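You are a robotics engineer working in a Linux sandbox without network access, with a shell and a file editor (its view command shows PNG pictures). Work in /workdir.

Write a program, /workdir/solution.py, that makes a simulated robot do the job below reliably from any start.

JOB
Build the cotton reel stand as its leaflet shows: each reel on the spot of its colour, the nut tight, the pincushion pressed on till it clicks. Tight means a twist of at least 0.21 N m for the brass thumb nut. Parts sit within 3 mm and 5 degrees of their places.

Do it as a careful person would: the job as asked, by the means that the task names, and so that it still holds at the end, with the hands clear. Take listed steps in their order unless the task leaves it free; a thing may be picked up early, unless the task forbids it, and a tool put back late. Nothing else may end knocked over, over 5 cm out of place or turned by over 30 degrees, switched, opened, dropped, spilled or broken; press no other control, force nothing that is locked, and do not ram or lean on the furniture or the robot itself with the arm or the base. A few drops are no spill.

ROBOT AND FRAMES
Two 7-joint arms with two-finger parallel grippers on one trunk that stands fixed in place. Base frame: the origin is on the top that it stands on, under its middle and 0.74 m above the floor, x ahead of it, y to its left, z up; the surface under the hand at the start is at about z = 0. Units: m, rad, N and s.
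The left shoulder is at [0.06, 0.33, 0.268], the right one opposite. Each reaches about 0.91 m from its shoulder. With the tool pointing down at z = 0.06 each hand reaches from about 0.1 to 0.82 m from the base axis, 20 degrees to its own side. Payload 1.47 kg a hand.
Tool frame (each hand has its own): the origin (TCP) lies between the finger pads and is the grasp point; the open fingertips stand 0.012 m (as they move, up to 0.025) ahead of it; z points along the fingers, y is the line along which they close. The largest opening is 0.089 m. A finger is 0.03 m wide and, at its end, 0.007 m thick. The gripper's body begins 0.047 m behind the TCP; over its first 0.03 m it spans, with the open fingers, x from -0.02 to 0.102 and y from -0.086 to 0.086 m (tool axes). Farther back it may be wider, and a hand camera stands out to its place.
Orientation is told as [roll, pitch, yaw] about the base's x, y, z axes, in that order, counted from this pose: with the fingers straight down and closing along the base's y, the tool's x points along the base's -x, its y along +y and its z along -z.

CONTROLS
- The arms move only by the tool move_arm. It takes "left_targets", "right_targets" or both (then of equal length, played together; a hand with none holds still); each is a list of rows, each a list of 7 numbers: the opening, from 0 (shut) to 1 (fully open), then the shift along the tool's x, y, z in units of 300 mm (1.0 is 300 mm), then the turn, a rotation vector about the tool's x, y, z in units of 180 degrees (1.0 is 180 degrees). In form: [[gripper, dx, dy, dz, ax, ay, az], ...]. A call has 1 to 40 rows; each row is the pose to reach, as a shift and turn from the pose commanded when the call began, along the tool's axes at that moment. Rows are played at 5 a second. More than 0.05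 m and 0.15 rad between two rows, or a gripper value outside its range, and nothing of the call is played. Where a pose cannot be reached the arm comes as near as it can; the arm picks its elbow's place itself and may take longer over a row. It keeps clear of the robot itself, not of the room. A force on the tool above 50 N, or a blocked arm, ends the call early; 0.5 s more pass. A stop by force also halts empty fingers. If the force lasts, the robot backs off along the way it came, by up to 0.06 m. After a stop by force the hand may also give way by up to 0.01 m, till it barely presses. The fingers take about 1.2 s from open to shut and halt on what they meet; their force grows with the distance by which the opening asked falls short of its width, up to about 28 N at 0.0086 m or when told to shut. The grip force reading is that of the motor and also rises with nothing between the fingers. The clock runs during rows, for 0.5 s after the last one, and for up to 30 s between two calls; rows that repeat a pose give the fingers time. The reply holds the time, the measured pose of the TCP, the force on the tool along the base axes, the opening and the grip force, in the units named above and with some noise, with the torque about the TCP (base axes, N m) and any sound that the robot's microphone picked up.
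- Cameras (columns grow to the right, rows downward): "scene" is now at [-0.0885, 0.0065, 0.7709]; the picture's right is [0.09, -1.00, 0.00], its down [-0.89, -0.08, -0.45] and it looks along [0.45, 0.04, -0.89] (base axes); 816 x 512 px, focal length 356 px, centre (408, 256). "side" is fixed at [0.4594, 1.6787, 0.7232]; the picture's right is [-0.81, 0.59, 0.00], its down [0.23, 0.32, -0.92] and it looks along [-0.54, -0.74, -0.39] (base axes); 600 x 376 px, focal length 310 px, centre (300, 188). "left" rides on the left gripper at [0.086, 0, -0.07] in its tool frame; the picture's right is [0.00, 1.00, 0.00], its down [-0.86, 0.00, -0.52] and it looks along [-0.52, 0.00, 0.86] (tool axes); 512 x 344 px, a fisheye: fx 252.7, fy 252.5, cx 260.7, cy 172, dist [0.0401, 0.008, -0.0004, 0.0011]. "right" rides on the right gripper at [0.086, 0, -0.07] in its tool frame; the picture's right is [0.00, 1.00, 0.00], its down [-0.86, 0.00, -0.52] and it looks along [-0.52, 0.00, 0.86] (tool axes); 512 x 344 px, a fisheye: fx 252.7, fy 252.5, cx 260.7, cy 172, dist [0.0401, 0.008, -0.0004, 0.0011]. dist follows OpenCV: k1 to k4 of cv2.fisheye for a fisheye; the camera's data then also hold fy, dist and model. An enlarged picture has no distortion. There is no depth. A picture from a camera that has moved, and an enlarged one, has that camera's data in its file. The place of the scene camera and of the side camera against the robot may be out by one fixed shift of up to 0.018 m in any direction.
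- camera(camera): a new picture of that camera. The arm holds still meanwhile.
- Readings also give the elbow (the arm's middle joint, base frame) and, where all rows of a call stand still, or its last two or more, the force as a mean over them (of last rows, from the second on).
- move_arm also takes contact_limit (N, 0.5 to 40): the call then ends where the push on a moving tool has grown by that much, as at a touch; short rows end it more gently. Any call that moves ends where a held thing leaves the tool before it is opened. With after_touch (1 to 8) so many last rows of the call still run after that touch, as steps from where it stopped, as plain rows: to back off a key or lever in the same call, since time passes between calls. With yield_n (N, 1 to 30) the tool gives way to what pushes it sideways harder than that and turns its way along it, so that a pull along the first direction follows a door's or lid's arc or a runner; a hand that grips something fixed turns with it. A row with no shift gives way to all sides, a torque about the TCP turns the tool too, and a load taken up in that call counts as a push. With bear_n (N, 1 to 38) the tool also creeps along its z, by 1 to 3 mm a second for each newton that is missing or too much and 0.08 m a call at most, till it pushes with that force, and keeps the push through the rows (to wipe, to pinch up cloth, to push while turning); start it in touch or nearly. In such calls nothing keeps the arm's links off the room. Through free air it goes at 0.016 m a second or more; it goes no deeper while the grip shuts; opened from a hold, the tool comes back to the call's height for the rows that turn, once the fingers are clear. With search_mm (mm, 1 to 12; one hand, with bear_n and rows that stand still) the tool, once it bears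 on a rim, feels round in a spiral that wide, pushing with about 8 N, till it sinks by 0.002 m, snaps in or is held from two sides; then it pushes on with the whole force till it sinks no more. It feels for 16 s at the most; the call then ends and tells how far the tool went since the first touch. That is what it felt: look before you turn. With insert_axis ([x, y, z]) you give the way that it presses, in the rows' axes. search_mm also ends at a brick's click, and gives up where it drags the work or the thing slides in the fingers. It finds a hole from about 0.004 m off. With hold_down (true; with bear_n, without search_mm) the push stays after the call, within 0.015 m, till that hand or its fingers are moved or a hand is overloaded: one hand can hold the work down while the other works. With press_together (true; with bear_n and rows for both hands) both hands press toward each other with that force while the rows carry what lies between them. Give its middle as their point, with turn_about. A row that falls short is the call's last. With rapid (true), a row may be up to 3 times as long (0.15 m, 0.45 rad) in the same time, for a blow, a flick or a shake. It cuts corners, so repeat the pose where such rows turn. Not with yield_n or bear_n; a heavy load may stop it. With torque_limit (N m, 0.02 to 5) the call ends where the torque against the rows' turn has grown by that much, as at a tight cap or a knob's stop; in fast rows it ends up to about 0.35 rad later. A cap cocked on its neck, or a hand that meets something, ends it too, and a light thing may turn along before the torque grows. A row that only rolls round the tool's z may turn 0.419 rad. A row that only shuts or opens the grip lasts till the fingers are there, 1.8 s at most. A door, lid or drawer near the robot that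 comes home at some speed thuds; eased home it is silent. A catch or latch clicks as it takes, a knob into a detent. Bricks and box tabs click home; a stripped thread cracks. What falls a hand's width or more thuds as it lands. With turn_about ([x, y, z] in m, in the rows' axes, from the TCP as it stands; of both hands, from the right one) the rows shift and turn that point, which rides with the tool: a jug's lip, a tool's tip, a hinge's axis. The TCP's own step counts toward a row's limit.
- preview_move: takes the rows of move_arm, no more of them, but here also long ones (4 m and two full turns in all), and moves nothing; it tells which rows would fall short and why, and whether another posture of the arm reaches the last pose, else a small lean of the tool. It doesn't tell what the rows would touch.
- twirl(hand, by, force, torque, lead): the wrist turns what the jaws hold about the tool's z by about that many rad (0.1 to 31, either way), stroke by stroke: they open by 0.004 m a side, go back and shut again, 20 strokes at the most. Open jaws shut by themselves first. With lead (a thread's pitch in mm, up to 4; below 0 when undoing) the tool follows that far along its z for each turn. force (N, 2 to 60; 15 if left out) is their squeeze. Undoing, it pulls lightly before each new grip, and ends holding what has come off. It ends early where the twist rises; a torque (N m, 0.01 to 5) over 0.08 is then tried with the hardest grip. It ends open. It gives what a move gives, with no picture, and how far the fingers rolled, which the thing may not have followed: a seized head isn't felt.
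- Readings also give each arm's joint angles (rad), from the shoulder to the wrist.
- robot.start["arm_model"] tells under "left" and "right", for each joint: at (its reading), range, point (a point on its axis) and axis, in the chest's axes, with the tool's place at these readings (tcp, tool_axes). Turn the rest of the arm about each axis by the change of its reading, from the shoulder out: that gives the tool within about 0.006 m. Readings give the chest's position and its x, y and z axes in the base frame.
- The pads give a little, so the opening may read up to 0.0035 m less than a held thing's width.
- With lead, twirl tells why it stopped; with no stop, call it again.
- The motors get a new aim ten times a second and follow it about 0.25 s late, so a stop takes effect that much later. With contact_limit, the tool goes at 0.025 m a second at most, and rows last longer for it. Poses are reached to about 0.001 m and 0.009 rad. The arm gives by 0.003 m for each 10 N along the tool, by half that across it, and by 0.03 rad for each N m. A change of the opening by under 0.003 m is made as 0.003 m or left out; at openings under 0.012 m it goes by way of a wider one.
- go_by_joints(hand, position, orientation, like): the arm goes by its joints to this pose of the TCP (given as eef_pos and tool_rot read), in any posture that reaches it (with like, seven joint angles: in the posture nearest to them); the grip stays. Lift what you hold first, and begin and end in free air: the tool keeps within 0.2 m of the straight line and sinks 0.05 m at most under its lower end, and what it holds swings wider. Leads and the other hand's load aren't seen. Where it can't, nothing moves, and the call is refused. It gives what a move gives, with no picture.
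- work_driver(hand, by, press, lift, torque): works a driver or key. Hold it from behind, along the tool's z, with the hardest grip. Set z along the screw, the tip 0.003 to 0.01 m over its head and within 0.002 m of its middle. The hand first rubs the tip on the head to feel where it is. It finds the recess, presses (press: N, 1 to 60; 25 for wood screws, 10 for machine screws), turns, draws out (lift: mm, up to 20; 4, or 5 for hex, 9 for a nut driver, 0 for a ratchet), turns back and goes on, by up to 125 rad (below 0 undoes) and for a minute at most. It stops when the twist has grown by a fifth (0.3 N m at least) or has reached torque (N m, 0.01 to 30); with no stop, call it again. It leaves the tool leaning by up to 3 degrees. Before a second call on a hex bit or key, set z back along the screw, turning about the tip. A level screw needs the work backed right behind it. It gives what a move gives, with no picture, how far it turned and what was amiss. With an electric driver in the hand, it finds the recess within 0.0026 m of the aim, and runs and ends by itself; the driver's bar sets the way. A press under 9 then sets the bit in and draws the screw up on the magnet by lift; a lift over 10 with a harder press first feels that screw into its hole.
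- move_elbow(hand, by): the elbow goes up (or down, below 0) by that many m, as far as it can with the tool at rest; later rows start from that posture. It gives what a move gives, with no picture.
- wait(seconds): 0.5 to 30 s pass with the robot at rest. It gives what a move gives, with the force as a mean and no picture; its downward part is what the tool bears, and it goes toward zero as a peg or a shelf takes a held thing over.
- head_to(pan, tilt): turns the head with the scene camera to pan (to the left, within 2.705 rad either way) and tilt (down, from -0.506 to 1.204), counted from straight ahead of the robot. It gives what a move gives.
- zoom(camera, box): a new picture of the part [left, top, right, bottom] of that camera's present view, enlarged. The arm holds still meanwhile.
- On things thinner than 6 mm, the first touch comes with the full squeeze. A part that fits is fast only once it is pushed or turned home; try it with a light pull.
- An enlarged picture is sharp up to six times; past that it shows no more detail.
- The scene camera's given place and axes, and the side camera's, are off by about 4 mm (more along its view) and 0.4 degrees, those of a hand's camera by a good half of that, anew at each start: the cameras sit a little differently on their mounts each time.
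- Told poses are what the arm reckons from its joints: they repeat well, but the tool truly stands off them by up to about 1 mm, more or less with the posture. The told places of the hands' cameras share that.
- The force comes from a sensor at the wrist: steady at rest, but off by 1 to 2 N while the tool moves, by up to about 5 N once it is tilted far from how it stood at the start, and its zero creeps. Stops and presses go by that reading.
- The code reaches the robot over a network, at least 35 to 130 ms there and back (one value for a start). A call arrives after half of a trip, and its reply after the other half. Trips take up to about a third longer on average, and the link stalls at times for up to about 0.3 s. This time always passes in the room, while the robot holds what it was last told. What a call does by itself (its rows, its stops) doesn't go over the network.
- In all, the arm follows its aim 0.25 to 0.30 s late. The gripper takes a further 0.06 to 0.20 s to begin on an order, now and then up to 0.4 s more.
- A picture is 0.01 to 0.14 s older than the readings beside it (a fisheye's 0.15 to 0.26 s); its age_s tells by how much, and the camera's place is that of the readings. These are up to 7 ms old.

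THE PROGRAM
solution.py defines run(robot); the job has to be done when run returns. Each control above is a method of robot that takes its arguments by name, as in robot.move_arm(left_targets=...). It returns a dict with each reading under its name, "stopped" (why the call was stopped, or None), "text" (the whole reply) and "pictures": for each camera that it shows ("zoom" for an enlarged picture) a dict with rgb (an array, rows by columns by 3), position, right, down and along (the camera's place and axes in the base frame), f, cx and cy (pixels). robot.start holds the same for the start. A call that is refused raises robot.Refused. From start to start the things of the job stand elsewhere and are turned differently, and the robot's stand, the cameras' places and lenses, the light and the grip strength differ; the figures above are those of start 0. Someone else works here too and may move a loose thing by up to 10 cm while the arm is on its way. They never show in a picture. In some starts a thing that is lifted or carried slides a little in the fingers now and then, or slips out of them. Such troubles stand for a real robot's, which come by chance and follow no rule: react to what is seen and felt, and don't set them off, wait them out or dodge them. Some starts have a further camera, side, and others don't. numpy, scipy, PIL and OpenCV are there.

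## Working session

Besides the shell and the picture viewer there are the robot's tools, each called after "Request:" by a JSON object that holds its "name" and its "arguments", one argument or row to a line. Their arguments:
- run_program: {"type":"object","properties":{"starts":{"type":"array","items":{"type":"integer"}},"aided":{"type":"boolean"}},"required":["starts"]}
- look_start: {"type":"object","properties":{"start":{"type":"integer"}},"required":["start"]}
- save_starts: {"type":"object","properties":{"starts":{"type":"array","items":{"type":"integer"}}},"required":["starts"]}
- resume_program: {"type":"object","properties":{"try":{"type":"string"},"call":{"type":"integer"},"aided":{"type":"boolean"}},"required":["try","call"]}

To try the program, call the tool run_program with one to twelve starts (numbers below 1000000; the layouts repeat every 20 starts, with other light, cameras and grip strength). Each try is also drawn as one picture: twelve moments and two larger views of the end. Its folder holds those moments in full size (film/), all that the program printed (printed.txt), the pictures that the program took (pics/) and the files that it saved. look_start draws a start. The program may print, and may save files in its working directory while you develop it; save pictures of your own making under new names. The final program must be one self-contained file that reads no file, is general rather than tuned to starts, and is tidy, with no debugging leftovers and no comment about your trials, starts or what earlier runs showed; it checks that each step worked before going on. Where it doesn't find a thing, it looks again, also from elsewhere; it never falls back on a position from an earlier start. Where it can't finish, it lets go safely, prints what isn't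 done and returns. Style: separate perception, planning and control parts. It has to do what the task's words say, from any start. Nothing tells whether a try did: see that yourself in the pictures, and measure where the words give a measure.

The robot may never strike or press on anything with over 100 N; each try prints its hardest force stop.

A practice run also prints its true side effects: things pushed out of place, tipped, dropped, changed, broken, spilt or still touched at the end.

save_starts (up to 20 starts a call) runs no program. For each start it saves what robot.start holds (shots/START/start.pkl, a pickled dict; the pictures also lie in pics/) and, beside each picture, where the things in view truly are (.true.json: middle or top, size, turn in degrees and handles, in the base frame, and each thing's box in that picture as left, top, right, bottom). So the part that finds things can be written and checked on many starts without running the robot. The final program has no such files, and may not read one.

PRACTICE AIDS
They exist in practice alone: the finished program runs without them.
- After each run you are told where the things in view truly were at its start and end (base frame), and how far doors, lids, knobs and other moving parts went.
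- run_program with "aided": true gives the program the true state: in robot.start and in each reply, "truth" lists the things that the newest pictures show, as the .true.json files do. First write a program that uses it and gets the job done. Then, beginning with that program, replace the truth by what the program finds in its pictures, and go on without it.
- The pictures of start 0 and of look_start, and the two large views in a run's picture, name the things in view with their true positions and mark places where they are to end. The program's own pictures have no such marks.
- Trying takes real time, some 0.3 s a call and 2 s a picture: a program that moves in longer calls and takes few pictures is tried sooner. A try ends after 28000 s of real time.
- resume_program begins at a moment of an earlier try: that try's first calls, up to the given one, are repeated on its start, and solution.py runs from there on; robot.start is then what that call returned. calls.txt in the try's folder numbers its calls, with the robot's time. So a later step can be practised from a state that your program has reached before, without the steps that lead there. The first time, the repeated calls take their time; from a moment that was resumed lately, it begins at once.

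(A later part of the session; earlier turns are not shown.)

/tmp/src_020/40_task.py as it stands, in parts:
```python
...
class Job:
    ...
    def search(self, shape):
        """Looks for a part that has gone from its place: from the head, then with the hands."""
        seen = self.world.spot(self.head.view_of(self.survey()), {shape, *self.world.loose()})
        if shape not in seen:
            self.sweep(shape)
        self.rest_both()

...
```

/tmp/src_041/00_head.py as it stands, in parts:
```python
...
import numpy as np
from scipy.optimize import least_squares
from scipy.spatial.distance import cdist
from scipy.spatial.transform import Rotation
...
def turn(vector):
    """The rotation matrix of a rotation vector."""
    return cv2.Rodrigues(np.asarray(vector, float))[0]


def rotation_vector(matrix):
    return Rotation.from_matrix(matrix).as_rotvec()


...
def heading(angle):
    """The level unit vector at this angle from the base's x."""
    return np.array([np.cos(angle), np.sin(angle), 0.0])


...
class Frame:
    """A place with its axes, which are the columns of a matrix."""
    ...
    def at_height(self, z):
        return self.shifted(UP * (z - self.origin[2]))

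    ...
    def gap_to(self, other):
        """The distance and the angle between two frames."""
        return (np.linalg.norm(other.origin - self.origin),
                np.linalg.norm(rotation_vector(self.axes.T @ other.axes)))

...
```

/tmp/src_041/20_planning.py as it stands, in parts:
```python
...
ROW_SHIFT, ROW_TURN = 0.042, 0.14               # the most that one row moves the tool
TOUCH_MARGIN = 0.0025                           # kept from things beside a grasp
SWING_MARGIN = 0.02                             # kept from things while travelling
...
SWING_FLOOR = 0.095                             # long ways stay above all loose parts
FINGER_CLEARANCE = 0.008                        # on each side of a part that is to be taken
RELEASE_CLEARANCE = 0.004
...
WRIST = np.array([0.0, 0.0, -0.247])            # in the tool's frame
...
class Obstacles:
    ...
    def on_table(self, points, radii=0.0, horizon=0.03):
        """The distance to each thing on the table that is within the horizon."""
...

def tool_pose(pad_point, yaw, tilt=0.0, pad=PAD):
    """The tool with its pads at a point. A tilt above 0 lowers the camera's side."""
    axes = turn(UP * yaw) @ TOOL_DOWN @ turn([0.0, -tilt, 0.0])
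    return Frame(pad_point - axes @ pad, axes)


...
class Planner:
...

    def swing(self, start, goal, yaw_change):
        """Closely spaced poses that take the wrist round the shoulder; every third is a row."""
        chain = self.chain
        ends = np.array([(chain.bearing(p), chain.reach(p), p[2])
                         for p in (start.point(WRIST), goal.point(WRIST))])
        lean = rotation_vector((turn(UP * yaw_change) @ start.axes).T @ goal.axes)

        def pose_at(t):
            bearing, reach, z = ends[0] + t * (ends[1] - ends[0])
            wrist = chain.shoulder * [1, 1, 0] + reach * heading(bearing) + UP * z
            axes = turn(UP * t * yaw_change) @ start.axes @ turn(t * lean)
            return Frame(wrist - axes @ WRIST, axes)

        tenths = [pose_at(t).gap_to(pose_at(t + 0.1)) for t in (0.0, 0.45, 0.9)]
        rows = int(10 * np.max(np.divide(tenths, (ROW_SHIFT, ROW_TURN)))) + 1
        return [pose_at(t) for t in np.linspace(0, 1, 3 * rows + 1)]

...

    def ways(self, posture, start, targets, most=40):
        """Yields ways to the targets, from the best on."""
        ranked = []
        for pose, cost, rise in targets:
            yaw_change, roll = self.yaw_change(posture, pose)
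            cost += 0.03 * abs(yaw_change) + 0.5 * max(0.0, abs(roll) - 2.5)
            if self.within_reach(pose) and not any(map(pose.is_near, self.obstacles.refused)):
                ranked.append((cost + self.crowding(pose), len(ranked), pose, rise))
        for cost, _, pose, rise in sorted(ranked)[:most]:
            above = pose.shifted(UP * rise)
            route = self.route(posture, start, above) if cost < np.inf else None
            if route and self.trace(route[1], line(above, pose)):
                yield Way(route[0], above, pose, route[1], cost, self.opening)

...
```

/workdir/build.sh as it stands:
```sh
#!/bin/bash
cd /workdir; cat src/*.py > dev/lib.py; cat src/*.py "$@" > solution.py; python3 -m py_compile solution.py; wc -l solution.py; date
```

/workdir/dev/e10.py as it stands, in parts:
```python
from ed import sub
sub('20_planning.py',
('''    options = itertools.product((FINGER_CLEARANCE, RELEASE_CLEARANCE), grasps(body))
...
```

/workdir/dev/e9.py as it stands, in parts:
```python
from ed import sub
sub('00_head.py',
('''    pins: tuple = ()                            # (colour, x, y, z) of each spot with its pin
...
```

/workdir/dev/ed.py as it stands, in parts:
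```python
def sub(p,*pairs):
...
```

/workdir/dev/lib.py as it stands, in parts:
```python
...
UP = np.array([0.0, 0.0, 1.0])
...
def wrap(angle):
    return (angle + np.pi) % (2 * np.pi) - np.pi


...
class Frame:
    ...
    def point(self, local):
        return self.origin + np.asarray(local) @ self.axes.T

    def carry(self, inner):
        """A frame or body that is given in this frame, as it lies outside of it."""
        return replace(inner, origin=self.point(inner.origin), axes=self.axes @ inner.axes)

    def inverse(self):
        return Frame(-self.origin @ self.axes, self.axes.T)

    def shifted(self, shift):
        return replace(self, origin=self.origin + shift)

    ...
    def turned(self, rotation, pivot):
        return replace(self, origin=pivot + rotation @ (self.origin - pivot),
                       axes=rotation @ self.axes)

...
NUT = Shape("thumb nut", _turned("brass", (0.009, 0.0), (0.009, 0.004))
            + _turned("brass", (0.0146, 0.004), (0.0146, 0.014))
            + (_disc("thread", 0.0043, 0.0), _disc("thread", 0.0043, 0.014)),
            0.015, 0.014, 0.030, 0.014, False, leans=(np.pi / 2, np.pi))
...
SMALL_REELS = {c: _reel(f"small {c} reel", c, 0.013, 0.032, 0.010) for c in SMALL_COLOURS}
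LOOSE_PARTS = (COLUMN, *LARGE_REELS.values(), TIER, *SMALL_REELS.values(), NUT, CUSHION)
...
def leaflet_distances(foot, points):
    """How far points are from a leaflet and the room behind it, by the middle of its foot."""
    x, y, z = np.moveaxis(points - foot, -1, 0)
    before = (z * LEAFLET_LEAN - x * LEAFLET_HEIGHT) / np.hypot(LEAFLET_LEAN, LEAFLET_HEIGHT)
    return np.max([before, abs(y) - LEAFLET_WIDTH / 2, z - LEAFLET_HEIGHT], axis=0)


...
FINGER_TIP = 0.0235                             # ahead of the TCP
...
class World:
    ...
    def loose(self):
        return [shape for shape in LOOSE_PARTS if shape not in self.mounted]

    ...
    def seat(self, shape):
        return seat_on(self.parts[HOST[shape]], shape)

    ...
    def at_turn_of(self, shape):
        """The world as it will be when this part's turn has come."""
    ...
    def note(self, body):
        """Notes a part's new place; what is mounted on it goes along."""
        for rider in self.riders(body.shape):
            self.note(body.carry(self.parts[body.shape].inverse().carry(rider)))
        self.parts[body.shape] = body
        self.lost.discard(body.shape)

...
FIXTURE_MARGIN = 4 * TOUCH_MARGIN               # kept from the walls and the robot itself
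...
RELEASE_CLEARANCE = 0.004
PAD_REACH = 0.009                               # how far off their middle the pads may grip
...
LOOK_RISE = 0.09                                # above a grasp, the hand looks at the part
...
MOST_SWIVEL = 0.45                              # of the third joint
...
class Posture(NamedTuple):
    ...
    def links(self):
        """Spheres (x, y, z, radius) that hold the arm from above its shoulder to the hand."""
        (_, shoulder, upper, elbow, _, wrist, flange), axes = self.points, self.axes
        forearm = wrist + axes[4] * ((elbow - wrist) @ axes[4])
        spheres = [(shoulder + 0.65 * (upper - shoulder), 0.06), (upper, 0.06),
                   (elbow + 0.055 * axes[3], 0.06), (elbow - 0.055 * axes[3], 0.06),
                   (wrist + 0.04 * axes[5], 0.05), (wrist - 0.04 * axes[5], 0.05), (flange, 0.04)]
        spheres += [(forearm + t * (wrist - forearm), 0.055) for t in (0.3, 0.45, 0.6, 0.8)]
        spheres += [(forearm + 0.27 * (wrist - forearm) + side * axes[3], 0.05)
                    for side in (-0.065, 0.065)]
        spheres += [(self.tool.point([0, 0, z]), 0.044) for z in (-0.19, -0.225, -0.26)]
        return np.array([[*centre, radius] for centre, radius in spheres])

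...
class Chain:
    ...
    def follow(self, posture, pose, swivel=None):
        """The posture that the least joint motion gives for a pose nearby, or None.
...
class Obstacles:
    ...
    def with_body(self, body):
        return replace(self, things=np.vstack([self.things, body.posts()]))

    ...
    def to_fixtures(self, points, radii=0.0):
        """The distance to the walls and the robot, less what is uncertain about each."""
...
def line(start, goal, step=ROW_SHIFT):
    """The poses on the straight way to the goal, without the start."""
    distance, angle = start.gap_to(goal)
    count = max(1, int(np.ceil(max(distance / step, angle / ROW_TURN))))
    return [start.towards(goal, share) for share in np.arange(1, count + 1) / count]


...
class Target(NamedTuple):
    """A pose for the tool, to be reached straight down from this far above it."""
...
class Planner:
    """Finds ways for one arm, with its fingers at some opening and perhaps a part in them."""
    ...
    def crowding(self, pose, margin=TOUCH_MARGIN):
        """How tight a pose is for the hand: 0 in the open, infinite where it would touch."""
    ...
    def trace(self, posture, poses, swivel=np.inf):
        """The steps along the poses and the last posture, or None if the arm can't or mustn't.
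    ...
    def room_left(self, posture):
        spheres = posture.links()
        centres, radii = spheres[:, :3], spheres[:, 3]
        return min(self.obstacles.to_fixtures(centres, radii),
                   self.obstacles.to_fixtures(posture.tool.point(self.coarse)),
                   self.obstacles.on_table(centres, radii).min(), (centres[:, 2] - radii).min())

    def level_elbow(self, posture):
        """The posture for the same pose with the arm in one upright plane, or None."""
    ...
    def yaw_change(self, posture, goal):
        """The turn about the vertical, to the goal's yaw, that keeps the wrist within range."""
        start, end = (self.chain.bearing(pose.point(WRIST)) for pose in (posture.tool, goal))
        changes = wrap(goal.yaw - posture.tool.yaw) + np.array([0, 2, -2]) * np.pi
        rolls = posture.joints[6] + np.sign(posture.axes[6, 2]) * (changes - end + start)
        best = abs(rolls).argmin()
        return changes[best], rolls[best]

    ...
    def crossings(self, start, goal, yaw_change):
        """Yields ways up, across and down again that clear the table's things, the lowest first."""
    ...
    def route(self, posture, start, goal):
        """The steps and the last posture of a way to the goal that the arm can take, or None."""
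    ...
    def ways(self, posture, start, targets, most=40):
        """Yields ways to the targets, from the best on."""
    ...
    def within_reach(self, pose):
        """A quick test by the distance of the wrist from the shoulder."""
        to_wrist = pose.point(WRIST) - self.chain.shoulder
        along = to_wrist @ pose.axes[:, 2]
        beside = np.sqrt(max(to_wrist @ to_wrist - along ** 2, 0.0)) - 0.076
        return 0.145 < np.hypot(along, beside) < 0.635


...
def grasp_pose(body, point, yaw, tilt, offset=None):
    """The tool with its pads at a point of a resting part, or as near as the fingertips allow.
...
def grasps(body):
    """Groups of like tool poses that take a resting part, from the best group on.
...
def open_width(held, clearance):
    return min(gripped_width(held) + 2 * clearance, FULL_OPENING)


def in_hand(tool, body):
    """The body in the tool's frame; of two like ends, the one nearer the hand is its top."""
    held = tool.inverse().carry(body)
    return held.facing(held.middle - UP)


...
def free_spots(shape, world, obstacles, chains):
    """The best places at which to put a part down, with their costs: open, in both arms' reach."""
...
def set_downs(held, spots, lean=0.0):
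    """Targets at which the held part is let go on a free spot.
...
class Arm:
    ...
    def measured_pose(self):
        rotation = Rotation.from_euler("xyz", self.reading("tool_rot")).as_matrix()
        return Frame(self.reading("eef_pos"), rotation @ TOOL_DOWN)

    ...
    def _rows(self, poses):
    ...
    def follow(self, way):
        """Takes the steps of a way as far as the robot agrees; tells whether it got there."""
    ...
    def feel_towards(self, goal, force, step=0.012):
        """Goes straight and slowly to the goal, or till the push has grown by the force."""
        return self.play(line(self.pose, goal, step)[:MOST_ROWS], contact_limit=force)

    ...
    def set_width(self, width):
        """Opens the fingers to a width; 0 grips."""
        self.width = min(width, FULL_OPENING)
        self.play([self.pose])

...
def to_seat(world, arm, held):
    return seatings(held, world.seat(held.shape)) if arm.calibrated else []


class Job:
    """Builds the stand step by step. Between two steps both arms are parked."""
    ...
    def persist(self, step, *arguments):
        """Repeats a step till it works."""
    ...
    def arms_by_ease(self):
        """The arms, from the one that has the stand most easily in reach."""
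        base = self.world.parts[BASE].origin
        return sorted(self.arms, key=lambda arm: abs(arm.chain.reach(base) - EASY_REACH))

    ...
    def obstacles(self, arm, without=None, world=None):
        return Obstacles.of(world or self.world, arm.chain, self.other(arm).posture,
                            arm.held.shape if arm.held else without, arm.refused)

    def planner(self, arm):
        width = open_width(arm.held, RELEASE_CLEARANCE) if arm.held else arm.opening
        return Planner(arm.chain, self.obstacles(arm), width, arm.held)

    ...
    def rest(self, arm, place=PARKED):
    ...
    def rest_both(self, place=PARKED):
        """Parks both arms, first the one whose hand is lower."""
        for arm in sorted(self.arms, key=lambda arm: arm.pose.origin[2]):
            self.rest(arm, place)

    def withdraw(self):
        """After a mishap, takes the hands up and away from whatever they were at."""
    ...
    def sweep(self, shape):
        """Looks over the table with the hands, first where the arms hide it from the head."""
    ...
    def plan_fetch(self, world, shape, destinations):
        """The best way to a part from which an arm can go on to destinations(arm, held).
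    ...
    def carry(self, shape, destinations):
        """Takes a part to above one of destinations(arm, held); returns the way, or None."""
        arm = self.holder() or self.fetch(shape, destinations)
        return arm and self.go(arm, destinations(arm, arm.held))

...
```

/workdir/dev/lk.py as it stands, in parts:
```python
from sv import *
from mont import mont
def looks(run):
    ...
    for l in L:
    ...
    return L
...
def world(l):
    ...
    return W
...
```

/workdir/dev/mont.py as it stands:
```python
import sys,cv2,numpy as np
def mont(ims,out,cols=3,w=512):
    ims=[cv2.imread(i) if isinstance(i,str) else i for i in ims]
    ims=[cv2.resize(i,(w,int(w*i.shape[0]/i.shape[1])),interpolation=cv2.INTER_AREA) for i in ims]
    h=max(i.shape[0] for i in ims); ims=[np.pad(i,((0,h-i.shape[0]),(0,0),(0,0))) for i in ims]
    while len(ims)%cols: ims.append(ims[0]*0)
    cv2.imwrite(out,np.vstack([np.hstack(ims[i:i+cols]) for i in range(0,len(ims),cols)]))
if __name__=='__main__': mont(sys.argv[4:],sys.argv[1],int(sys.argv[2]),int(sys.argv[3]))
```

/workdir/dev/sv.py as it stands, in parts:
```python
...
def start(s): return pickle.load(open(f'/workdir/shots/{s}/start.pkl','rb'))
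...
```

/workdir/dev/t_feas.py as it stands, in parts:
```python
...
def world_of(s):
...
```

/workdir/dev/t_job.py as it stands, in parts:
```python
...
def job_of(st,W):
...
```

```bash
cd /workdir/dev; cat t_feas.py | head -40; cat > t_n.py <<'EOF'
from t_job import *
import lk
L=lk.looks('041_start219'); l=L[-1]; W=lk.world(l)
print(l['n'],l['tag'],W.parts[NUT].origin, [s.name for s in W.loose()], len(W.clutter), W.walls)
near=W.clutter[np.hypot(W.clutter[:,0]-.04,W.clutter[:,1]+.22)<.2]; print('clutter near',near.round(3))
st,W0=world_of(19); W.mounted.add(SMALL_REELS['pink']); W.parts[SMALL_REELS['pink']]=W.seat(SMALL_REELS['pink'])
j=job_of(st,W); nut=W.parts[NUT]; arm=j.arms[1]
print('shoulder',arm.chain.shoulder)
for dx,dy in [(0,0),(.003,0),(-.003,0),(0,.003),(0,-.003)]:
    W.parts[NUT]=replace(nut,origin=np.array([.042+dx,-.224+dy,0]))
    p=j.plan_fetch(W,NUT,partial(to_seat,W))
    print(dx,dy,p and (p[0].side,round(np.arcsin(p[1].target.axes[2,0]),2),round(np.degrees(p[1].target.yaw)),round(p[1].cost,2),p[1].opening))
EOF
python3 t_n.py
```

```text
from sv import *
import sys,time,os
def world_of(s):
    st=pickle.load(open(f'../shots/{s}/start.pkl','rb')); v=shot_view(s,'scene'); T=things(s)
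    W=World(); W.read_room(v)
    if 'reel stand leaflet' in T:
        c=T['reel stand leaflet']['centre']; W.leaflets=[np.array([c[0]-.0965,c[1],0])]+[l for l in W.leaflets if abs(l[1]-c[1])>.3]
    if os.path.exists(f'clutter{s}.pkl'): W.clutter=pickle.load(open(f'clutter{s}.pkl','rb'))
    elif 'red peg' in T:
        x,y,_=T['red peg']['centre']; W.clutter=np.array([(x-a,y+b,.015,.125) for a in (0,.045) for b in (0,.06)]+[(x-a,y+b,.02,.035) for a in np.arange(0,.13,.02) for b in (0,.03,.06)])
    for b in bodies(T).values(): W.note(b)
    return st,W
def parked(st,W):
    ch={k:Chain(st['arm_model'][k],st['chest position']) for k in ('left','right')}
    po={k:ch[k].posture(np.array(st[k+'_joint angles'])) for k in ch}
    for k,o in (('left','right'),('right','left')):
      for args in ((-.35,.55),(.7,.48)):
        P=Planner(ch[k],Obstacles.of(W,ch[k],po[o]),.08)
        po[k]=P.level_elbow(po[k]) or po[k]
        w=next(P.ways(po[k],po[k].tool,rest_poses(ch[k],*args)),None)
        if w is None: print('no rest',k,args); continue
        po[k]=P.level_elbow(w.posture) or w.posture
    return ch,po
if __name__=='__main__':
  for s in map(int,sys.argv[1:]):
    st,W=world_of(s); ch,po=parked(st,W); out=[]; t0=time.time()
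    for shape in LOOSE_PARTS:
        plans={k:plan_fetch(ch[k],Obstacles.of(W,ch[k],po[o],shape),po[k],W.parts[shape],lambda h:seatings(h,W.seat(shape))) for k,o in (('left','right'),('right','left'))}
        ok={k:p for k,p in plans.items() if p}
        name=shape.name.replace(' reel','').replace('small ','s').replace('upper ','').replace('thumb ','')[:3]
        if ok:
            k=min(ok,key=lambda k:ok[k].cost); p=ok[k]; tilt=np.arcsin(p.target.axes[2,0])
            out.append(f"{name}:{k[0].upper() if len(ok)==2 else k[0]}{p.cost:.1f}"+(f"/t{tilt:.1f}" if abs(tilt)>.01 else ''))
        else:
            rel=[k[0] for k,o in (('left','right'),('right','left')) for ob in [Obstacles.of(W,ch[k],po[o],shape)] if plan_fetch(ch[k],ob,po[k],W.parts[shape],lambda h:set_downs(h,free_spots(shape,W,ob,ch.values())))]
            out.append(f"{name}:RELAY{rel}")
        W.note(W.seat(shape)); W.mounted.add(shape)
    print(s,' '.join(out),round(time.time()-t0),flush=True)
416 inspect [ 0.0416 -0.2235 -0.    ] ['small pink reel', 'thumb nut', 'pincushion'] 278 (0.7060000000000002, -0.6060000000000001)
clutter near []
shoulder [ 0.06   -0.3298  0.2681]
0 0 None
0.003 0 None
-0.003 0 None
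0 0.003 None
0 -0.003 None
```

```bash
cd /workdir/dev; cat > t_n.py <<'EOF'
from t_job import *
import lk
L=lk.looks('041_start219'); l=L[-1]; W=lk.world(l)
st,W0=world_of(19); W.mounted.add(SMALL_REELS['pink']); W.parts[SMALL_REELS['pink']]=W.seat(SMALL_REELS['pink'])
j=job_of(st,W); nut=W.parts[NUT]
def why(P,posture,poses):
    least=min(FIXTURE_MARGIN,P.room_left(posture)-.002)
    for k,pose in enumerate(poses):
        q=P.chain.follow(posture,pose)
        if q is None: return f'ik@{k}/{len(poses)} {posture.joints.round(2)}'
        if P.room_left(q)<least:
            s=q.links(); d=[P.obstacles.to_fixtures(s[i:i+1,:3],s[i:i+1,3]) for i in range(len(s))]
            return f'room@{k}/{len(poses)} {P.room_left(q):.4f} sphere{np.argmin(d)} {min(d):.4f} hand {P.obstacles.to_fixtures(q.tool.point(P.coarse)):.4f}'
        posture=q
        if abs(q.joints[2])>MOST_SWIVEL: posture=P.level_elbow(q) or q
    return 'ok'
if __name__=='__main__':
  for arm in j.arms:
    ob=j.obstacles(arm,NUT)
    for g in grasps(nut):
        held=in_hand(g[0],nut); P=Planner(arm.chain,ob.with_body(nut),open_width(held,RELEASE_CLEARANCE))
        tilt=round(-np.arcsin(g[0].axes[2,0]),2)
        for pose in g:
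            if not P.within_reach(pose): continue
            c=P.crowding(pose)
            if c==np.inf: continue
            above=pose.shifted(UP*LOOK_RISE); r=P.route(arm.posture,arm.posture.tool,above)
            if r: res='down '+why(P,r[1],line(above,pose))
            else:
                yc,_=P.yaw_change(arm.posture,above); cr=list(itertools.islice(P.crossings(arm.posture.tool,above,yc),1))
                res='route '+(why(P,arm.posture,cr[0]) if cr else 'nocross')
            print(arm.side[0],tilt,round(held.origin[0],3),round(np.degrees(pose.yaw)),round(c,2),res)
EOF
python3 t_n.py | cut -c1-120 | awk 'NR<=200' > /tmp/o.txt; wc -l /tmp/o.txt; grep "^r" /tmp/o.txt | head -40; grep "^l" /tmp/o.txt | head -30
```

```text
45 /tmp/o.txt
r -0.6 -0.017 45 0.59 route ik@13/20 [ 0.09 -0.95  0.42  2.66  0.41  1.82 -2.99]
r -0.6 -0.017 150 0.59 route room@18/26 -0.0008 sphere1 -0.0008 hand 0.0409
r 0.58 0.017 -135 0.59 down ik@0/3 [ 0.99 -0.79  0.24  2.99  0.35  1.5   0.2 ]
r 0.58 0.017 -120 0.59 down ik@1/3 [ 1.13 -0.62  0.27  3.    0.31  1.33  0.1 ]
r 0.58 0.017 -105 0.59 down ok
r 0.58 0.017 -90 0.59 route room@15/18 0.0082 sphere15 0.0082 hand 0.0298
r 0.58 0.017 -75 0.59 route room@14/18 0.0068 sphere15 0.0068 hand 0.0358
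r 0.58 0.017 -60 0.59 route room@14/19 0.0093 sphere15 0.0093 hand 0.0348
r 0.58 0.017 -45 0.59 route room@14/20 0.0087 sphere1 0.0087 hand 0.0332
r 0.58 0.017 -30 0.59 route room@14/21 0.0031 sphere1 0.0031 hand 0.0334
r -0.9 -0.02 30 0.59 route ik@14/20 [ 0.05 -0.74  0.44  2.7   0.45  1.84 -2.96]
r -0.9 -0.02 45 0.59 down ik@0/3 [ 0.91 -0.31  0.22  2.82  0.3   1.52 -3.  ]
r -0.9 -0.02 60 0.59 route ik@13/22 [ 0.03 -0.71  0.44  2.54  0.38  1.86 -2.99]
r -0.9 -0.02 75 0.59 route ik@13/24 [ 0.01 -0.7   0.43  2.47  0.36  1.86 -2.99]
r -0.9 -0.02 90 0.59 route ik@13/26 [-0.   -0.7   0.41  2.42  0.33  1.87 -3.  ]
r -0.9 -0.02 105 0.59 route room@26/33 0.0026 sphere15 0.0026 hand 0.0791
r -0.9 -0.02 120 0.59 route room@24/32 -0.0108 sphere15 -0.0108 hand 0.0789
r -0.9 -0.02 135 0.59 route room@22/32 0.0057 sphere15 0.0057 hand 0.0878
r -0.9 -0.02 150 0.59 route room@20/30 -0.0075 sphere15 -0.0075 hand 0.0544
r -0.9 -0.02 165 0.59 route room@19/30 0.0004 sphere15 0.0004 hand 0.0339
l 0.3 0.01 -105 0.59 route room@22/28 -0.0060 sphere6 0.0247 hand -0.0060
l 0.3 0.01 -90 0.59 route room@28/35 0.0045 sphere13 0.0310 hand 0.0045
l 0.3 0.01 -75 0.59 route room@28/35 -0.0068 sphere13 0.0199 hand -0.0068
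l 0.3 0.01 -60 0.59 route room@28/35 -0.0174 sphere13 0.0077 hand -0.0174
l 0.3 0.01 -45 0.59 route room@27/34 -0.0194 sphere13 -0.0006 hand -0.0194
l -0.6 -0.017 45 0.59 route room@23/30 0.0028 sphere11 0.0711 hand 0.0028
l -0.6 -0.017 150 0.59 route room@22/30 -0.0167 sphere13 0.0103 hand -0.0167
l 0.58 0.017 -135 0.59 route room@24/29 -0.0009 sphere6 0.0385 hand -0.0009
l 0.58 0.017 -120 0.59 route room@22/27 0.0019 sphere5 0.0232 hand 0.0019
l 0.58 0.017 -105 0.59 route room@23/28 -0.0109 sphere5 -0.0109 hand -0.0075
l 0.58 0.017 -90 0.59 route room@30/36 -0.0018 sphere5 0.0015 hand -0.0018
l 0.58 0.017 -75 0.59 route room@29/36 0.0049 sphere5 0.0181 hand 0.0049
l 0.58 0.017 -60 0.59 route room@28/35 -0.0080 sphere5 0.0094 hand -0.0080
l 0.58 0.017 -45 0.59 route room@27/35 0.0079 sphere13 0.0189 hand 0.0079
l 0.58 0.017 -30 0.59 route room@27/35 -0.0042 sphere14 -0.0042 hand 0.0036
l -0.9 -0.02 30 0.59 route room@23/29 0.0040 sphere11 0.0714 hand 0.0040
l -0.9 -0.02 45 0.59 route room@22/28 0.0061 sphere11 0.0676 hand 0.0061
l -0.9 -0.02 60 0.59 route ik@21/27 [ 1.2  -0.1  -0.    2.45  1.21  0.56 -1.81]
l -0.9 -0.02 75 0.59 route ik@19/25 [ 1.3  -0.14 -0.    2.5   1.28  0.34 -1.63]
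l -0.9 -0.02 90 0.59 route ik@19/26 [ 1.3  -0.16  0.04  2.53  1.12  0.17 -1.29]
l -0.9 -0.02 105 0.59 route ik@18/27 [ 1.09 -0.24  0.1   2.56  0.65  0.22 -0.77]
l -0.9 -0.02 120 0.59 route ik@18/28 [ 0.9  -0.2   0.23  2.5   0.37  0.22 -0.4 ]
l -0.9 -0.02 135 0.59 route room@20/29 0.0055 sphere13 0.0522 hand 0.0055
l -0.9 -0.02 150 0.59 route room@21/30 -0.0068 sphere13 0.0194 hand -0.0068
l -0.9 -0.02 165 0.59 route room@24/33 -0.0259 sphere14 -0.0259 hand -0.0230
```

```bash
cd /workdir/dev; cat > t_n2.py <<'EOF'
from t_n import *
arm=j.arms[1]; ob=j.obstacles(arm,NUT)
for gi,g in enumerate(grasps(nut)):
    held=in_hand(g[0],nut); P=Planner(arm.chain,ob.with_body(nut),open_width(held,RELEASE_CLEARANCE))
    for way in P.ways(arm.posture,arm.posture.tool,[Target(p,0,LOOK_RISE) for p in g]):
        print('way',gi,round(np.degrees(way.target.yaw)),way.posture.joints.round(2),'room',round(P.room_left(way.posture),4))
        held=in_hand(way.target,nut); C=Planner(arm.chain,ob,open_width(held,RELEASE_CLEARANCE),held)
        spots=free_spots(NUT,W,j.obstacles(j.arms_by_ease()[0]),[a.chain for a in j.arms])
        for name,T in (('seat',to_seat(W,arm,held)),('aside',set_downs(held,spots))):
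            print(name,len(T)); k=0
            for t in T:
                if not C.within_reach(t.pose) or C.crowding(t.pose)==np.inf: continue
                above=t.pose.shifted(UP*t.rise); yc,roll=C.yaw_change(way.posture,above)
                cr=list(itertools.islice(C.crossings(way.above,above,yc),1)); k+=1
                if k<9: print('  ',round(np.degrees(t.pose.yaw)),round(yc,2),why(C,way.posture,cr[0]) if cr else 'nocross')
EOF
python3 t_n2.py | cut -c1-130
```

```text
way 4 -105 [ 1.27 -0.67  0.26  2.93  0.22  1.46  0.02] room 0.0239
seat 24
   0 1.83 room@0/20 0.0064 sphere1 0.0064 hand 0.0239
   15 2.09 room@0/21 0.0064 sphere1 0.0064 hand 0.0239
   30 2.36 room@0/23 0.0064 sphere1 0.0064 hand 0.0239
   45 -3.67 room@0/33 0.0064 sphere1 0.0064 hand 0.0239
   60 -3.4 room@0/31 0.0064 sphere1 0.0064 hand 0.0239
   75 -3.14 room@0/29 0.0064 sphere1 0.0064 hand 0.0239
   90 -2.88 room@0/27 0.0064 sphere1 0.0064 hand 0.0239
   105 -2.62 room@0/25 0.0064 sphere1 0.0064 hand 0.0239
aside 72
   90 -2.88 room@8/25 0.0055 sphere6 0.0280 hand 0.0055
   120 -2.36 room@7/21 0.0061 sphere4 0.0309 hand 0.0061
   150 -1.83 room@6/18 0.0057 sphere4 0.0195 hand 0.0057
   180 -1.31 room@4/14 0.0083 sphere4 0.0083 hand 0.0197
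   -150 -0.79 room@3/13 0.0059 sphere4 0.0059 hand 0.0223
   -120 -0.26 room@3/12 -0.0071 sphere4 -0.0071 hand 0.0136
   -90 0.26 room@3/12 -0.0104 sphere4 -0.0104 hand 0.0084
   -60 0.79 room@3/13 -0.0015 sphere15 -0.0015 hand 0.0159
```

```bash
cd /workdir/dev; cat > t_h.py <<'EOF'
from t_job import *
for s in map(int,sys.argv[1:]):
    st,W=world_of(s); j=job_of(st,W); out=[]; t0=time.process_time()
    for sh in LOOSE_PARTS:
        F=W.at_turn_of(sh); p=j.plan_fetch(F,sh,partial(to_seat,F))
        if not p: out.append('   -  '); continue
        arm,way=p; held=in_hand(way.target,F.parts[sh])
        C=Planner(arm.chain,j.obstacles(arm,sh,F),open_width(held,RELEASE_CLEARANCE),held)
        on=next(C.ways(way.posture,way.above,to_seat(F,arm,held)))
        P=np.array([q.carry(held).origin for q in on.steps if isinstance(q,Frame)])
        d=min(leaflet_distances(f,P*[1,1,0]).min() for f in F.leaflets)
        out.append(f"{P[:,2].max()*100:3.0f}/{d*100:<2.0f}")
    print(f'{s:2d}',' '.join(out),round(time.process_time()-t0),flush=True)
EOF
(python3 t_h.py 0 1 2 3 4 5 6 7 8 9 > /tmp/a.txt & python3 t_h.py 10 11 12 13 14 15 16 17 18 19 > /tmp/b.txt; wait); cat /tmp/a.txt /tmp/b.txt; grep -h "left the tool" ../runs/0[23]*/trace.txt ../runs/04*/trace.txt | grep "\* " | grep -o "\] *\* move_arm {[^}]*} \[[^]]*\]" | grep -o "\[[^]]*\]$" | tr '\n' ' '
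```

```text
 0  21/-2  25/-5  20/4   20/4   10/2   13/4   18/14  21/9   19/8   19/8   22/11  21/9   22/4  53
 1  21/5   13/12  20/8   20/9   10/7   10/8   10/16  22/12  19/15  19/10  19/13  21/13  22/6  10
 2  21/8   20/10  20/-2  18/6   10/11  10/16  20/-4  21/11  19/5   22/10  19/14  21/1   22/5  55
 3  22/14  20/12  20/9   20/9   10/7   18/4   20/16  22/14  19/12    -    19/17  22/11  22/6  34
 4  21/10  10/5   10/8   10/5   20/8   20/13  20/7   21/10  19/6   19/13  19/10  21/9   22/6  33
 5  21/20  20/8   20/6   20/11  13/6   10/9   10/6   22/7   22/21  19/24  19/19  21/7   22/15 17
 6  21/4   10/18  10/14  13/10  18/20  20/12  20/23  22/10  19/14  22/16  19/14  21/9   22/25 100
 7  21/8   10/12  10/5   10/6   20/10  10/15  20/1   22/8   19/10  22/9   22/4   21/7   22/3  33
 8  21/5   20/10  20/19  18/10  10/10  20/14  10/5   22/9   19/19  19/10  19/17  21/9   22/17 33
 9  21/6   13/13  10/7   18/8   10/7   20/5   10/18  22/13  19/4   22/12  19/16  21/13  22/2  26
10  21/9   20/5   15/6   10/15  10/19  10/7   10/26  22/16  19/14  19/13  22/2   21/20  22/7  14
11  21/4   10/10  20/15  20/9   20/6   10/5   10/14  22/9   19/15  19/9   19/12  22/11  22/11 25
12  21/13  10/26  20/8   20/19  18/17  10/9   15/19  22/4   22/6   19/10  19/14  21/11  22/16 38
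13  22/9   20/6   13/7   10/1   10/10  10/9   10/16  22/11  19/5   19/9   22/4   21/11  22/-0 16
14  21/6   10/11  10/11  13/22  20/3   18/10  13/5   22/13  24/-5  22/9   19/6   21/11  22/3  31
15  21/0   20/5   10/1   10/9   10/16  28/-6  20/7   22/10  22/8   19/13  19/9   21/2   24/-1 42
16  21/10  10/10  13/-1  10/6   10/9   10/15  15/15  21/10  22/8   22/1   22/7   22/10  22/8  19
17  21/10  10/11  20/-1  20/10  20/9   20/6   10/4   22/10  19/12  19/12  22/7   21/9   22/10 21
18  21/-0  10/15  20/11  20/13  15/3   10/8   20/10  21/12  22/15  19/13  19/-0  21/14  22/5  22
19  21/10  13/10  15/-3  10/6   10/8   10/14  13/15  22/8   19/4   22/9   19/14    -    22/9  32
[0.3481, 0.127, 0.1898] [0.1519, -0.0704, 0.1268] [0.3579, 0.3581, 0.1263] [0.3948, -0.1602, 0.2448] [0.2476, -0.02, 0.2977] [0.1868, 0.1095, 0.2339] [0.24, -0.0682, 0.139] [0.4296, -0.285, 0.241] [0.3019, 0.1371, 0.0318] [0.2939, 0.1326, 0.034] [0.2999, 0.1047, 0.0328] [0.2942, 0.1126, 0.0321] [0.3882, 0.1299, 0.24] [0.282, 0.1829, 0.1204] [0.3982, -0.0738, 0.1396] [0.3284, -0.3756, 0.2643] [0.2982, -0.1733, 0.1386] [0.3845, -0.2646, 0.1944] [0.2601, -0.1444, 0.1197] [0.5205, 0.455, 0.1729] [0.514, 0.1925, 0.2649] 
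```

```bash
cd /workdir; python3 - <<'EOF'
import glob,re,numpy as np
for f in sorted(glob.glob('runs/*/trace.txt')):
    if f[5:8] in ('034','035'): continue
    L=open(f).read().split('\n'); part=None
    for i,l in enumerate(L):
        m=re.search(r'== (mount|aside) (.*)',l)
        if m: part=m.group(2)
        if '*' in l and 'left the tool' in l:
            p=np.array(eval(re.search(r'\} (\[[^]]*\])',l).group(1)))
            nxt=next((x for x in L[i:] if '] grasp ' in x),None)
            q=np.array(re.search(r'\[([^][]*)\]$',nxt).group(1).split(),float) if nxt else None
            print(f[5:-10],part,p.round(2),'->',q.round(3) if nxt else None, round(np.linalg.norm((p-q)[:2]),2) if nxt else '')
EOF
```

```text
016_start19 pincushion [0.16 0.07 0.16] -> None 
016_start6 column [0.34 0.02 0.3 ] -> [0.399 0.042 0.   ] 0.07
016_start6 small white reel [ 0.35 -0.12  0.22] -> [ 0.376 -0.168  0.   ] 0.05
016_start6 pincushion [ 0.33 -0.4   0.49] -> None 
020_start0 blue reel [0.35 0.13 0.19] -> None 
021_start2 blue reel [ 0.15 -0.07  0.13] -> [ 0.143 -0.058  0.016] 0.02
022_start29 orange reel [0.36 0.36 0.13] -> [ 0.358  0.36  -0.   ] 0.0
025_start63 thumb nut [ 0.39 -0.16  0.24] -> [ 0.392 -0.229  0.   ] 0.07
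027_start70 column [ 0.25 -0.02  0.3 ] -> [0.237 0.078 0.012] 0.1
028_start17 thumb nut [0.19 0.11 0.23] -> None 
028_start4 upper tier [ 0.24 -0.07  0.14] -> [ 0.24  -0.068  0.   ] 0.0
029_start4 None [ 0.43 -0.28  0.24] -> [ 0.391 -0.424  0.014] 0.14
029_start4 thumb nut [0.3  0.14 0.03] -> [0.295 0.124 0.014] 0.01
029_start4 thumb nut [0.29 0.13 0.03] -> [0.286 0.119 0.014] 0.02
029_start4 thumb nut [0.3  0.1  0.03] -> [0.287 0.112 0.014] 0.01
029_start4 thumb nut [0.29 0.11 0.03] -> None 
036_start201 green reel [ 0.4  -0.07  0.14] -> [ 0.366 -0.    -0.   ] 0.08
036_start201 upper tier [ 0.33 -0.38  0.26] -> [ 0.287 -0.45   0.   ] 0.09
036_start203 upper tier [ 0.3  -0.17  0.14] -> [ 0.299 -0.176  0.   ] 0.0
036_start204 small pink reel [ 0.38 -0.26  0.19] -> [ 0.378 -0.283  0.   ] 0.02
036_start205 small white reel [ 0.26 -0.14  0.12] -> [ 0.26  -0.145  0.   ] 0.0
040_start215 column [0.52 0.46 0.17] -> [0.548 0.456 0.012] 0.03
041_start220 red reel [0.51 0.19 0.26] -> None 
```

```bash
cd /workdir/dev; python3 - <<'EOF'
from ed import sub
sub('00_head.py',('from scipy.optimize import least_squares\n','from scipy.ndimage import maximum_filter1d\nfrom scipy.optimize import least_squares\n'))
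sub('20_planning.py',
('FINGER_CLEARANCE = 0.008 ','PULLS, TUCKED_REACH = (0.0, 0.08, 0.16), 0.3    # how far a swing may draw the wrist in\nFINGER_CLEARANCE = 0.008 '),
('''def tool_pose(pad_point''','''def climb(poses, is_free):
    """How far each pose has to be raised by a hand that passes them in turn and never sinks."""
    rise, rises = 0.0, []
    for pose in poses:
        while not is_free(pose.shifted(UP * rise)):
            rise += 0.01
        rises.append(rise)
    return rises


def tool_pose(pad_point'''),
(('    def swing(self, start, goal, yaw_change):','    def ways(self, posture'),
'''    def swing(self, start, goal, yaw_change, pull=0.0):
        """Closely spaced poses that take the wrist round the shoulder; every third is a row.

        Halfway, the wrist is drawn in by the pull.
        """
        chain = self.chain
        ends = np.array([(chain.bearing(p), chain.reach(p), p[2])
                         for p in (start.point(WRIST), goal.point(WRIST))])
        lean = rotation_vector((turn(UP * yaw_change) @ start.axes).T @ goal.axes)

        def pose_at(t):
            bearing, reach, z = ends[0] + t * (ends[1] - ends[0])
            reach = max(reach - 4 * t * (1 - t) * pull, min(*ends[:, 1], TUCKED_REACH))
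            wrist = chain.shoulder * [1, 1, 0] + reach * heading(bearing) + UP * z
            axes = turn(UP * t * yaw_change) @ start.axes @ turn(t * lean)
            return Frame(wrist - axes @ WRIST, axes)

        tenths = [pose_at(t).gap_to(pose_at(t + 0.1)) for t in (0.0, 0.45, 0.9)]
        rows = int(10 * np.max(np.divide(tenths, (ROW_SHIFT, ROW_TURN)))) + 1
        return [pose_at(t) for t in np.linspace(0, 1, 3 * rows + 1)]

    def headroom_test(self, travel):
        """A test of whether a pose is high enough to be passed on a way of this length."""
        margin = min(SWING_MARGIN, TOUCH_MARGIN + 0.3 * travel)
        floor = SWING_FLOOR if travel > 0.05 else 0.0
        cloud = np.vstack([self.coarse, self.load])

        def is_free(pose):
            points = pose.point(cloud)
            return points[:, 2].min() > floor and self.obstacles.on_table(points).min() > margin

        return is_free

    def level_crossings(self, start, goal, yaw_change, is_free):
        """Yields ways up, across and down again that clear the table's things, the lowest first."""
        lowest = min(start.origin[2], goal.origin[2])
        for height in np.arange(lowest, max(lowest, 0.42) + 0.01, 0.025):
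            first, last = (p.at_height(max(p.origin[2], height)) for p in (start, goal))
            if not (is_free(first) and is_free(last)):
                continue
            across = self.swing(first, last, yaw_change)
            if all(map(is_free, across)):
                before = line(start, first) + [first] if height > start.origin[2] else []
                after = [last] + line(last, goal) if height > goal.origin[2] else []
                yield before + across[3::3] + after

    def low_crossings(self, start, goal, yaw_change, is_free):
        """Ways that rise only where they have to; first the one on which a slip does least harm."""
        lowest, ways = min(start.origin[2], goal.origin[2]), []
        for pull in PULLS:
            across = self.swing(start.at_height(lowest), goal.at_height(lowest), yaw_change, pull)
            rises = np.minimum(climb(across, is_free), climb(across[::-1], is_free)[::-1])
            rises = maximum_filter1d(rises, 11)
            tops = [pose.shifted(UP * rise) for pose, rise in zip(across, rises)][::3]
            corners = [start, *tops, tops[-1], goal]
            ways.append([pose for a, b in zip(corners, corners[1:]) for pose in line(a, b)])
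        return sorted(ways, key=self.exposure)

    def exposure(self, poses):
        """Grows with a way's length, its height and its nearness to a leaflet."""
        points = np.array([pose.origin for pose in poses])
        nearness = sum(np.clip(0.12 - leaflet_distances(foot, points * [1, 1, 0]), 0, None)
                       for foot in self.obstacles.leaflets)
        return np.sum(points[:, 2] - 0.08 + nearness)

    def route(self, posture, start, goal):
        """The steps and the last posture of a way to the goal that the arm can take, or None."""
        yaw_change, _ = self.yaw_change(posture, goal)
        travel = np.linalg.norm((goal.origin - start.origin)[:2]) + 0.1 * abs(yaw_change)
        trip = (start, goal, yaw_change, self.headroom_test(travel))
        low = self.low_crossings(*trip) if len(self.load) else ()
        for poses in itertools.chain(low, itertools.islice(self.level_crossings(*trip), 2)):
            traced = self.trace(posture, poses, MOST_SWIVEL)
            if traced:
                return traced
        return None

'''))
EOF
cd ..; ./build.sh; python3 dev/lint.py; cd dev
cat > t_n3.py <<'EOF'
from t_n import *
rng=np.random.default_rng(0); w=W.walls
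for k in range(14):
    d=rng.normal(0,.002,2); W.walls=(w[0],-.606+rng.uniform(-.008,.012))
    W.parts[NUT]=replace(nut,origin=np.array([.042+d[0],-.224+d[1],0])); t0=time.process_time()
    p=j.plan_fetch(W,NUT,partial(to_seat,W))
    if not p:
        spots=free_spots(NUT,W,j.obstacles(j.arms_by_ease()[0]),[a.chain for a in j.arms])
        q=j.plan_fetch(W,NUT,lambda _,h:set_downs(h,spots))
    print(d.round(4),round(W.walls[1],3),(p[0].side,round(np.arcsin(p[1].target.axes[2,0]),2),round(np.degrees(p[1].target.yaw))) if p else ('aside',bool(q)),round(time.process_time()-t0),flush=True)
EOF
python3 t_n3.py
```

```text
2448 solution.py
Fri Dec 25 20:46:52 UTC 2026
unused def run 2440
long function resemblance 43
[]
[ 0.0003 -0.0003] -0.613 ('aside', False) 19
[ 0.0002 -0.0011] -0.596 ('right', np.float64(-0.58), -105) 3
[0.0026 0.0019] -0.603 ('right', np.float64(-0.58), -105) 2
[-0.0025 -0.0012] -0.614 ('aside', False) 20
[-0.0047 -0.0004] -0.599 ('right', np.float64(-0.58), -120) 9
[-0.0015 -0.0011] -0.603 ('aside', False) 22
[0.0008 0.0021] -0.613 ('right', np.float64(-0.58), -105) 3
[ 0.0027 -0.0013] -0.601 ('right', np.float64(-0.58), -90) 2
[0.0018 0.0002] -0.594 ('right', np.float64(-0.58), -105) 3
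[-0.0018 -0.0009] -0.601 ('aside', False) 21
[-0.002  -0.0004] -0.611 ('aside', False) 25
[0.0011 0.0004] -0.608 ('right', np.float64(-0.58), -105) 2
[-0.0013 -0.0003] -0.595 ('right', np.float64(-0.58), -105) 3
[ 0.003  -0.0025] -0.608 ('right', np.float64(-0.58), -90) 2
```

```bash
cd /workdir/dev; cat > t_n4.py <<'EOF'
from t_n import *
print(np.round(st['arm_model']['right']['range'],2).tolist())
arm=j.arms[1]; ch=arm.chain; ob=j.obstacles(arm,NUT); nut=replace(nut,origin=np.array([.042,-.224,0]))
ch.high[3]=3.14
P=Planner(ch,ob.with_body(nut),.038)
def solve(pose,sw):
    # from a level posture in front, swing round
    b=ch.bearing(pose.point(WRIST)); front=pose.turned(turn(UP*-b),ch.shoulder).shifted([.12,0,.1])
    yc,_=P.yaw_change(arm.posture,front); q=arm.posture
    for p in P.swing(q.tool,front,yc)+line(front,front.shifted([-.1,0,0]),.02)+P.swing(front.shifted([-.1,0,0]),pose,b):
        q=ch.follow(q,p,0.0)
        if q is None: return None
    for s in np.linspace(0,sw,8):
        q=ch.follow(q,pose,s)
        if q is None: return None
    return q
for tilt in (0.45,0.52,.58,.62,-.6,-.75,-.9,-1.05):
  for off in (None,-PAD_REACH*np.sign(tilt)):
    row=[]
    for yaw in np.arange(48)*np.pi/24:
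        pose=grasp_pose(nut,nut.point(UP*NUT.grip_height),yaw,tilt,off)
        bite=FINGER_TIP-pose.inverse().point(nut.middle+UP*.007)[2]
        if P.crowding(pose)==np.inf or not P.within_reach(pose): continue
        q=solve(pose,0)
        if q and P.room_left(q)>0.0: row.append(f'{np.degrees(wrap(yaw)):.0f}:{q.joints[3]:.2f}/{P.room_left(q)*1000:.0f}')
    print(tilt,off,'bite',round(bite,4),' '.join(row))
EOF
python3 t_n4.py
```

```text
[[-3.05, 3.05], [-2.02, 2.06], [-3.05, 3.05], [-0.05, 3.16], [-3.05, 3.05], [-1.66, 3.11], [-3.05, 3.05]]
0.45 None bite 0.0089 -90:3.12/13 -83:3.12/13 -75:3.12/13
0.45 -0.009 bite 0.0027 -120:3.11/15 -112:3.10/19 -105:3.09/23 -97:3.08/26 -90:3.07/23 -83:3.07/19 -75:3.07/19 -67:3.07/24 -60:3.08/25 -53:3.09/22 -45:3.10/17
0.52 None bite 0.0093 -120:3.10/10 -112:3.09/11 -105:3.08/13 -97:3.07/16 -90:3.06/19 -83:3.06/17 -75:3.06/18 -67:3.06/18 -60:3.07/15 -53:3.08/12 -45:3.09/11
0.52 -0.009 bite 0.002 -135:3.10/19 -128:3.08/20 -120:3.06/22 -112:3.04/25 -105:3.03/28 -97:3.02/19 -90:3.01/8 -83:3.01/3 -75:3.01/3 -67:3.01/10 -60:3.02/21 -53:3.03/26 -45:3.05/24 -38:3.06/21 -30:3.08/20 -22:3.11/17
0.58 None bite 0.0094 -135:3.09/10 -120:3.05/10 -112:3.04/11 -105:3.02/13 -97:3.01/16 -90:3.01/9 -83:3.01/3 -75:3.01/4 -67:3.01/10 -60:3.02/15 -53:3.03/12 -45:3.04/11 -30:3.08/10
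0.58 -0.009 bite 0.0017 -150:3.11/15 -142:3.08/17 -135:3.05/19 -128:3.03/20 -120:3.01/22 -112:2.99/24 -105:2.98/27 -97:2.97/10 -60:2.97/13 -53:2.98/26 -45:3.00/23 -38:3.02/21 -30:3.04/19 -22:3.06/18 -15:3.09/16
0.62 None bite 0.0095 -135:3.06/10 -120:3.02/10 -112:3.00/11 -105:2.99/14 -97:2.98/13 -90:2.97/1 -67:2.98/3 -60:2.98/15 -53:3.00/13 -45:3.01/11 -38:3.03/10 -30:3.05/10
0.62 -0.009 bite 0.0015 -150:3.08/15 -142:3.05/17 -135:3.02/19 -128:3.00/20 -120:2.97/22 -112:2.96/24 -105:2.94/23 -97:2.93/4 -60:2.94/7 -53:2.95/26 -45:2.96/23 -38:2.98/21 -30:3.01/19 -22:3.03/18 -15:3.06/16 -8:3.09/14
-0.6 None bite 0.0095 45:3.08/10 150:3.07/10
-0.6 0.009 bite 0.0016 30:3.09/15 38:3.06/17 45:3.04/19 52:3.01/18 60:2.99/15 67:2.97/13 128:2.97/12 135:2.98/14 142:3.00/16 150:3.02/19 157:3.05/18 165:3.07/16 172:3.11/14
-0.75 None bite 0.0099 45:2.96/11 52:2.93/10 60:2.91/11 67:2.90/12 135:2.90/11 142:2.92/11 150:2.94/11 157:2.97/11
-0.75 0.009 bite 0.0014 22:3.01/13 30:2.98/15 38:2.95/17 45:2.92/18 52:2.89/19 60:2.87/21 67:2.85/23 135:2.86/23 142:2.88/20 150:2.90/19 157:2.93/18 165:2.96/16 172:2.99/14 -180:3.03/10
-0.9 None bite 0.0105 30:2.90/10 38:2.87/11 45:2.84/12 52:2.81/11 60:2.79/12 142:2.80/12 150:2.82/11 157:2.85/11 165:2.88/10 172:2.91/10
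-0.9 0.009 bite 0.0022 30:2.87/15 38:2.83/17 45:2.80/18 52:2.78/19 60:2.76/21 142:2.77/20 150:2.79/18 157:2.82/18 165:2.85/16 172:2.88/14 -180:2.92/13
-1.05 None bite 0.0111 22:2.82/11 30:2.78/11 38:2.75/12 45:2.72/13 52:2.69/13 142:2.68/13 150:2.70/13 157:2.73/12 165:2.76/11 172:2.80/11
-1.05 0.009 bite 0.0038 22:2.79/13 30:2.76/14 38:2.72/17 45:2.69/18 52:2.67/19 142:2.65/20 150:2.68/18 157:2.71/17 165:2.74/16 172:2.77/14 -180:2.81/13
```

```bash
cd /workdir; cat > dev/probe.py <<'EOF'

def run(robot):
    job = Job(robot); job.persist(job.find_room); job.persist(job.find_base); job.rest_both()
    if NUT not in job.world.parts: job.sweep(NUT)
    nut = job.world.parts[NUT].at_height(0); print(nut.origin.round(4), job.world.walls)
    nut = replace(nut, origin=np.array([0.042, -0.224, 0.0])); job.world.note(nut)
    arm = job.arms[1]; arm.chain.high[3] = 3.14; arm.set_width(0.046)
    Planner.within_reach = lambda s, p: True
    for tilt, yaw in ((.58, -105), (.58, -120), (.52, -97), (.52, -112), (.52, -60), (.58, -45), (.45, -90), (-.6, 45), (-.75, 45)):
        pose = grasp_pose(nut, nut.point(UP * NUT.grip_height), np.radians(yaw), tilt)
        way = next(job.planner(arm).ways(arm.posture, arm.pose, [Target(pose, 0, LOOK_RISE)]), None)
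        if not way:
            print(tilt, yaw, 'no way'); continue
        try:
            if not arm.follow(way):
                print(tilt, yaw, 'refused', robot.preview_move(**arm._rows(line(arm.pose, way.above) + line(way.above, pose)))['text'][:260])
            else:
                a = arm.posture.joints[3]
                r = arm.feel_towards(pose, 8)
                print(tilt, yaw, 'J4', a, arm.posture.joints.round(2), 'miss', np.round(arm.measured_pose.gap_to(pose), 4), r['stopped'], r['right_force'])
                arm.rise(LOOK_RISE)
            arm.refused.clear(); job.rest(arm)
        except Mishap as m:
            print(tilt, yaw, m); job.withdraw()
EOF
./build.sh dev/probe.py
```

```text
2472 solution.py
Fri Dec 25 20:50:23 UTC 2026
```

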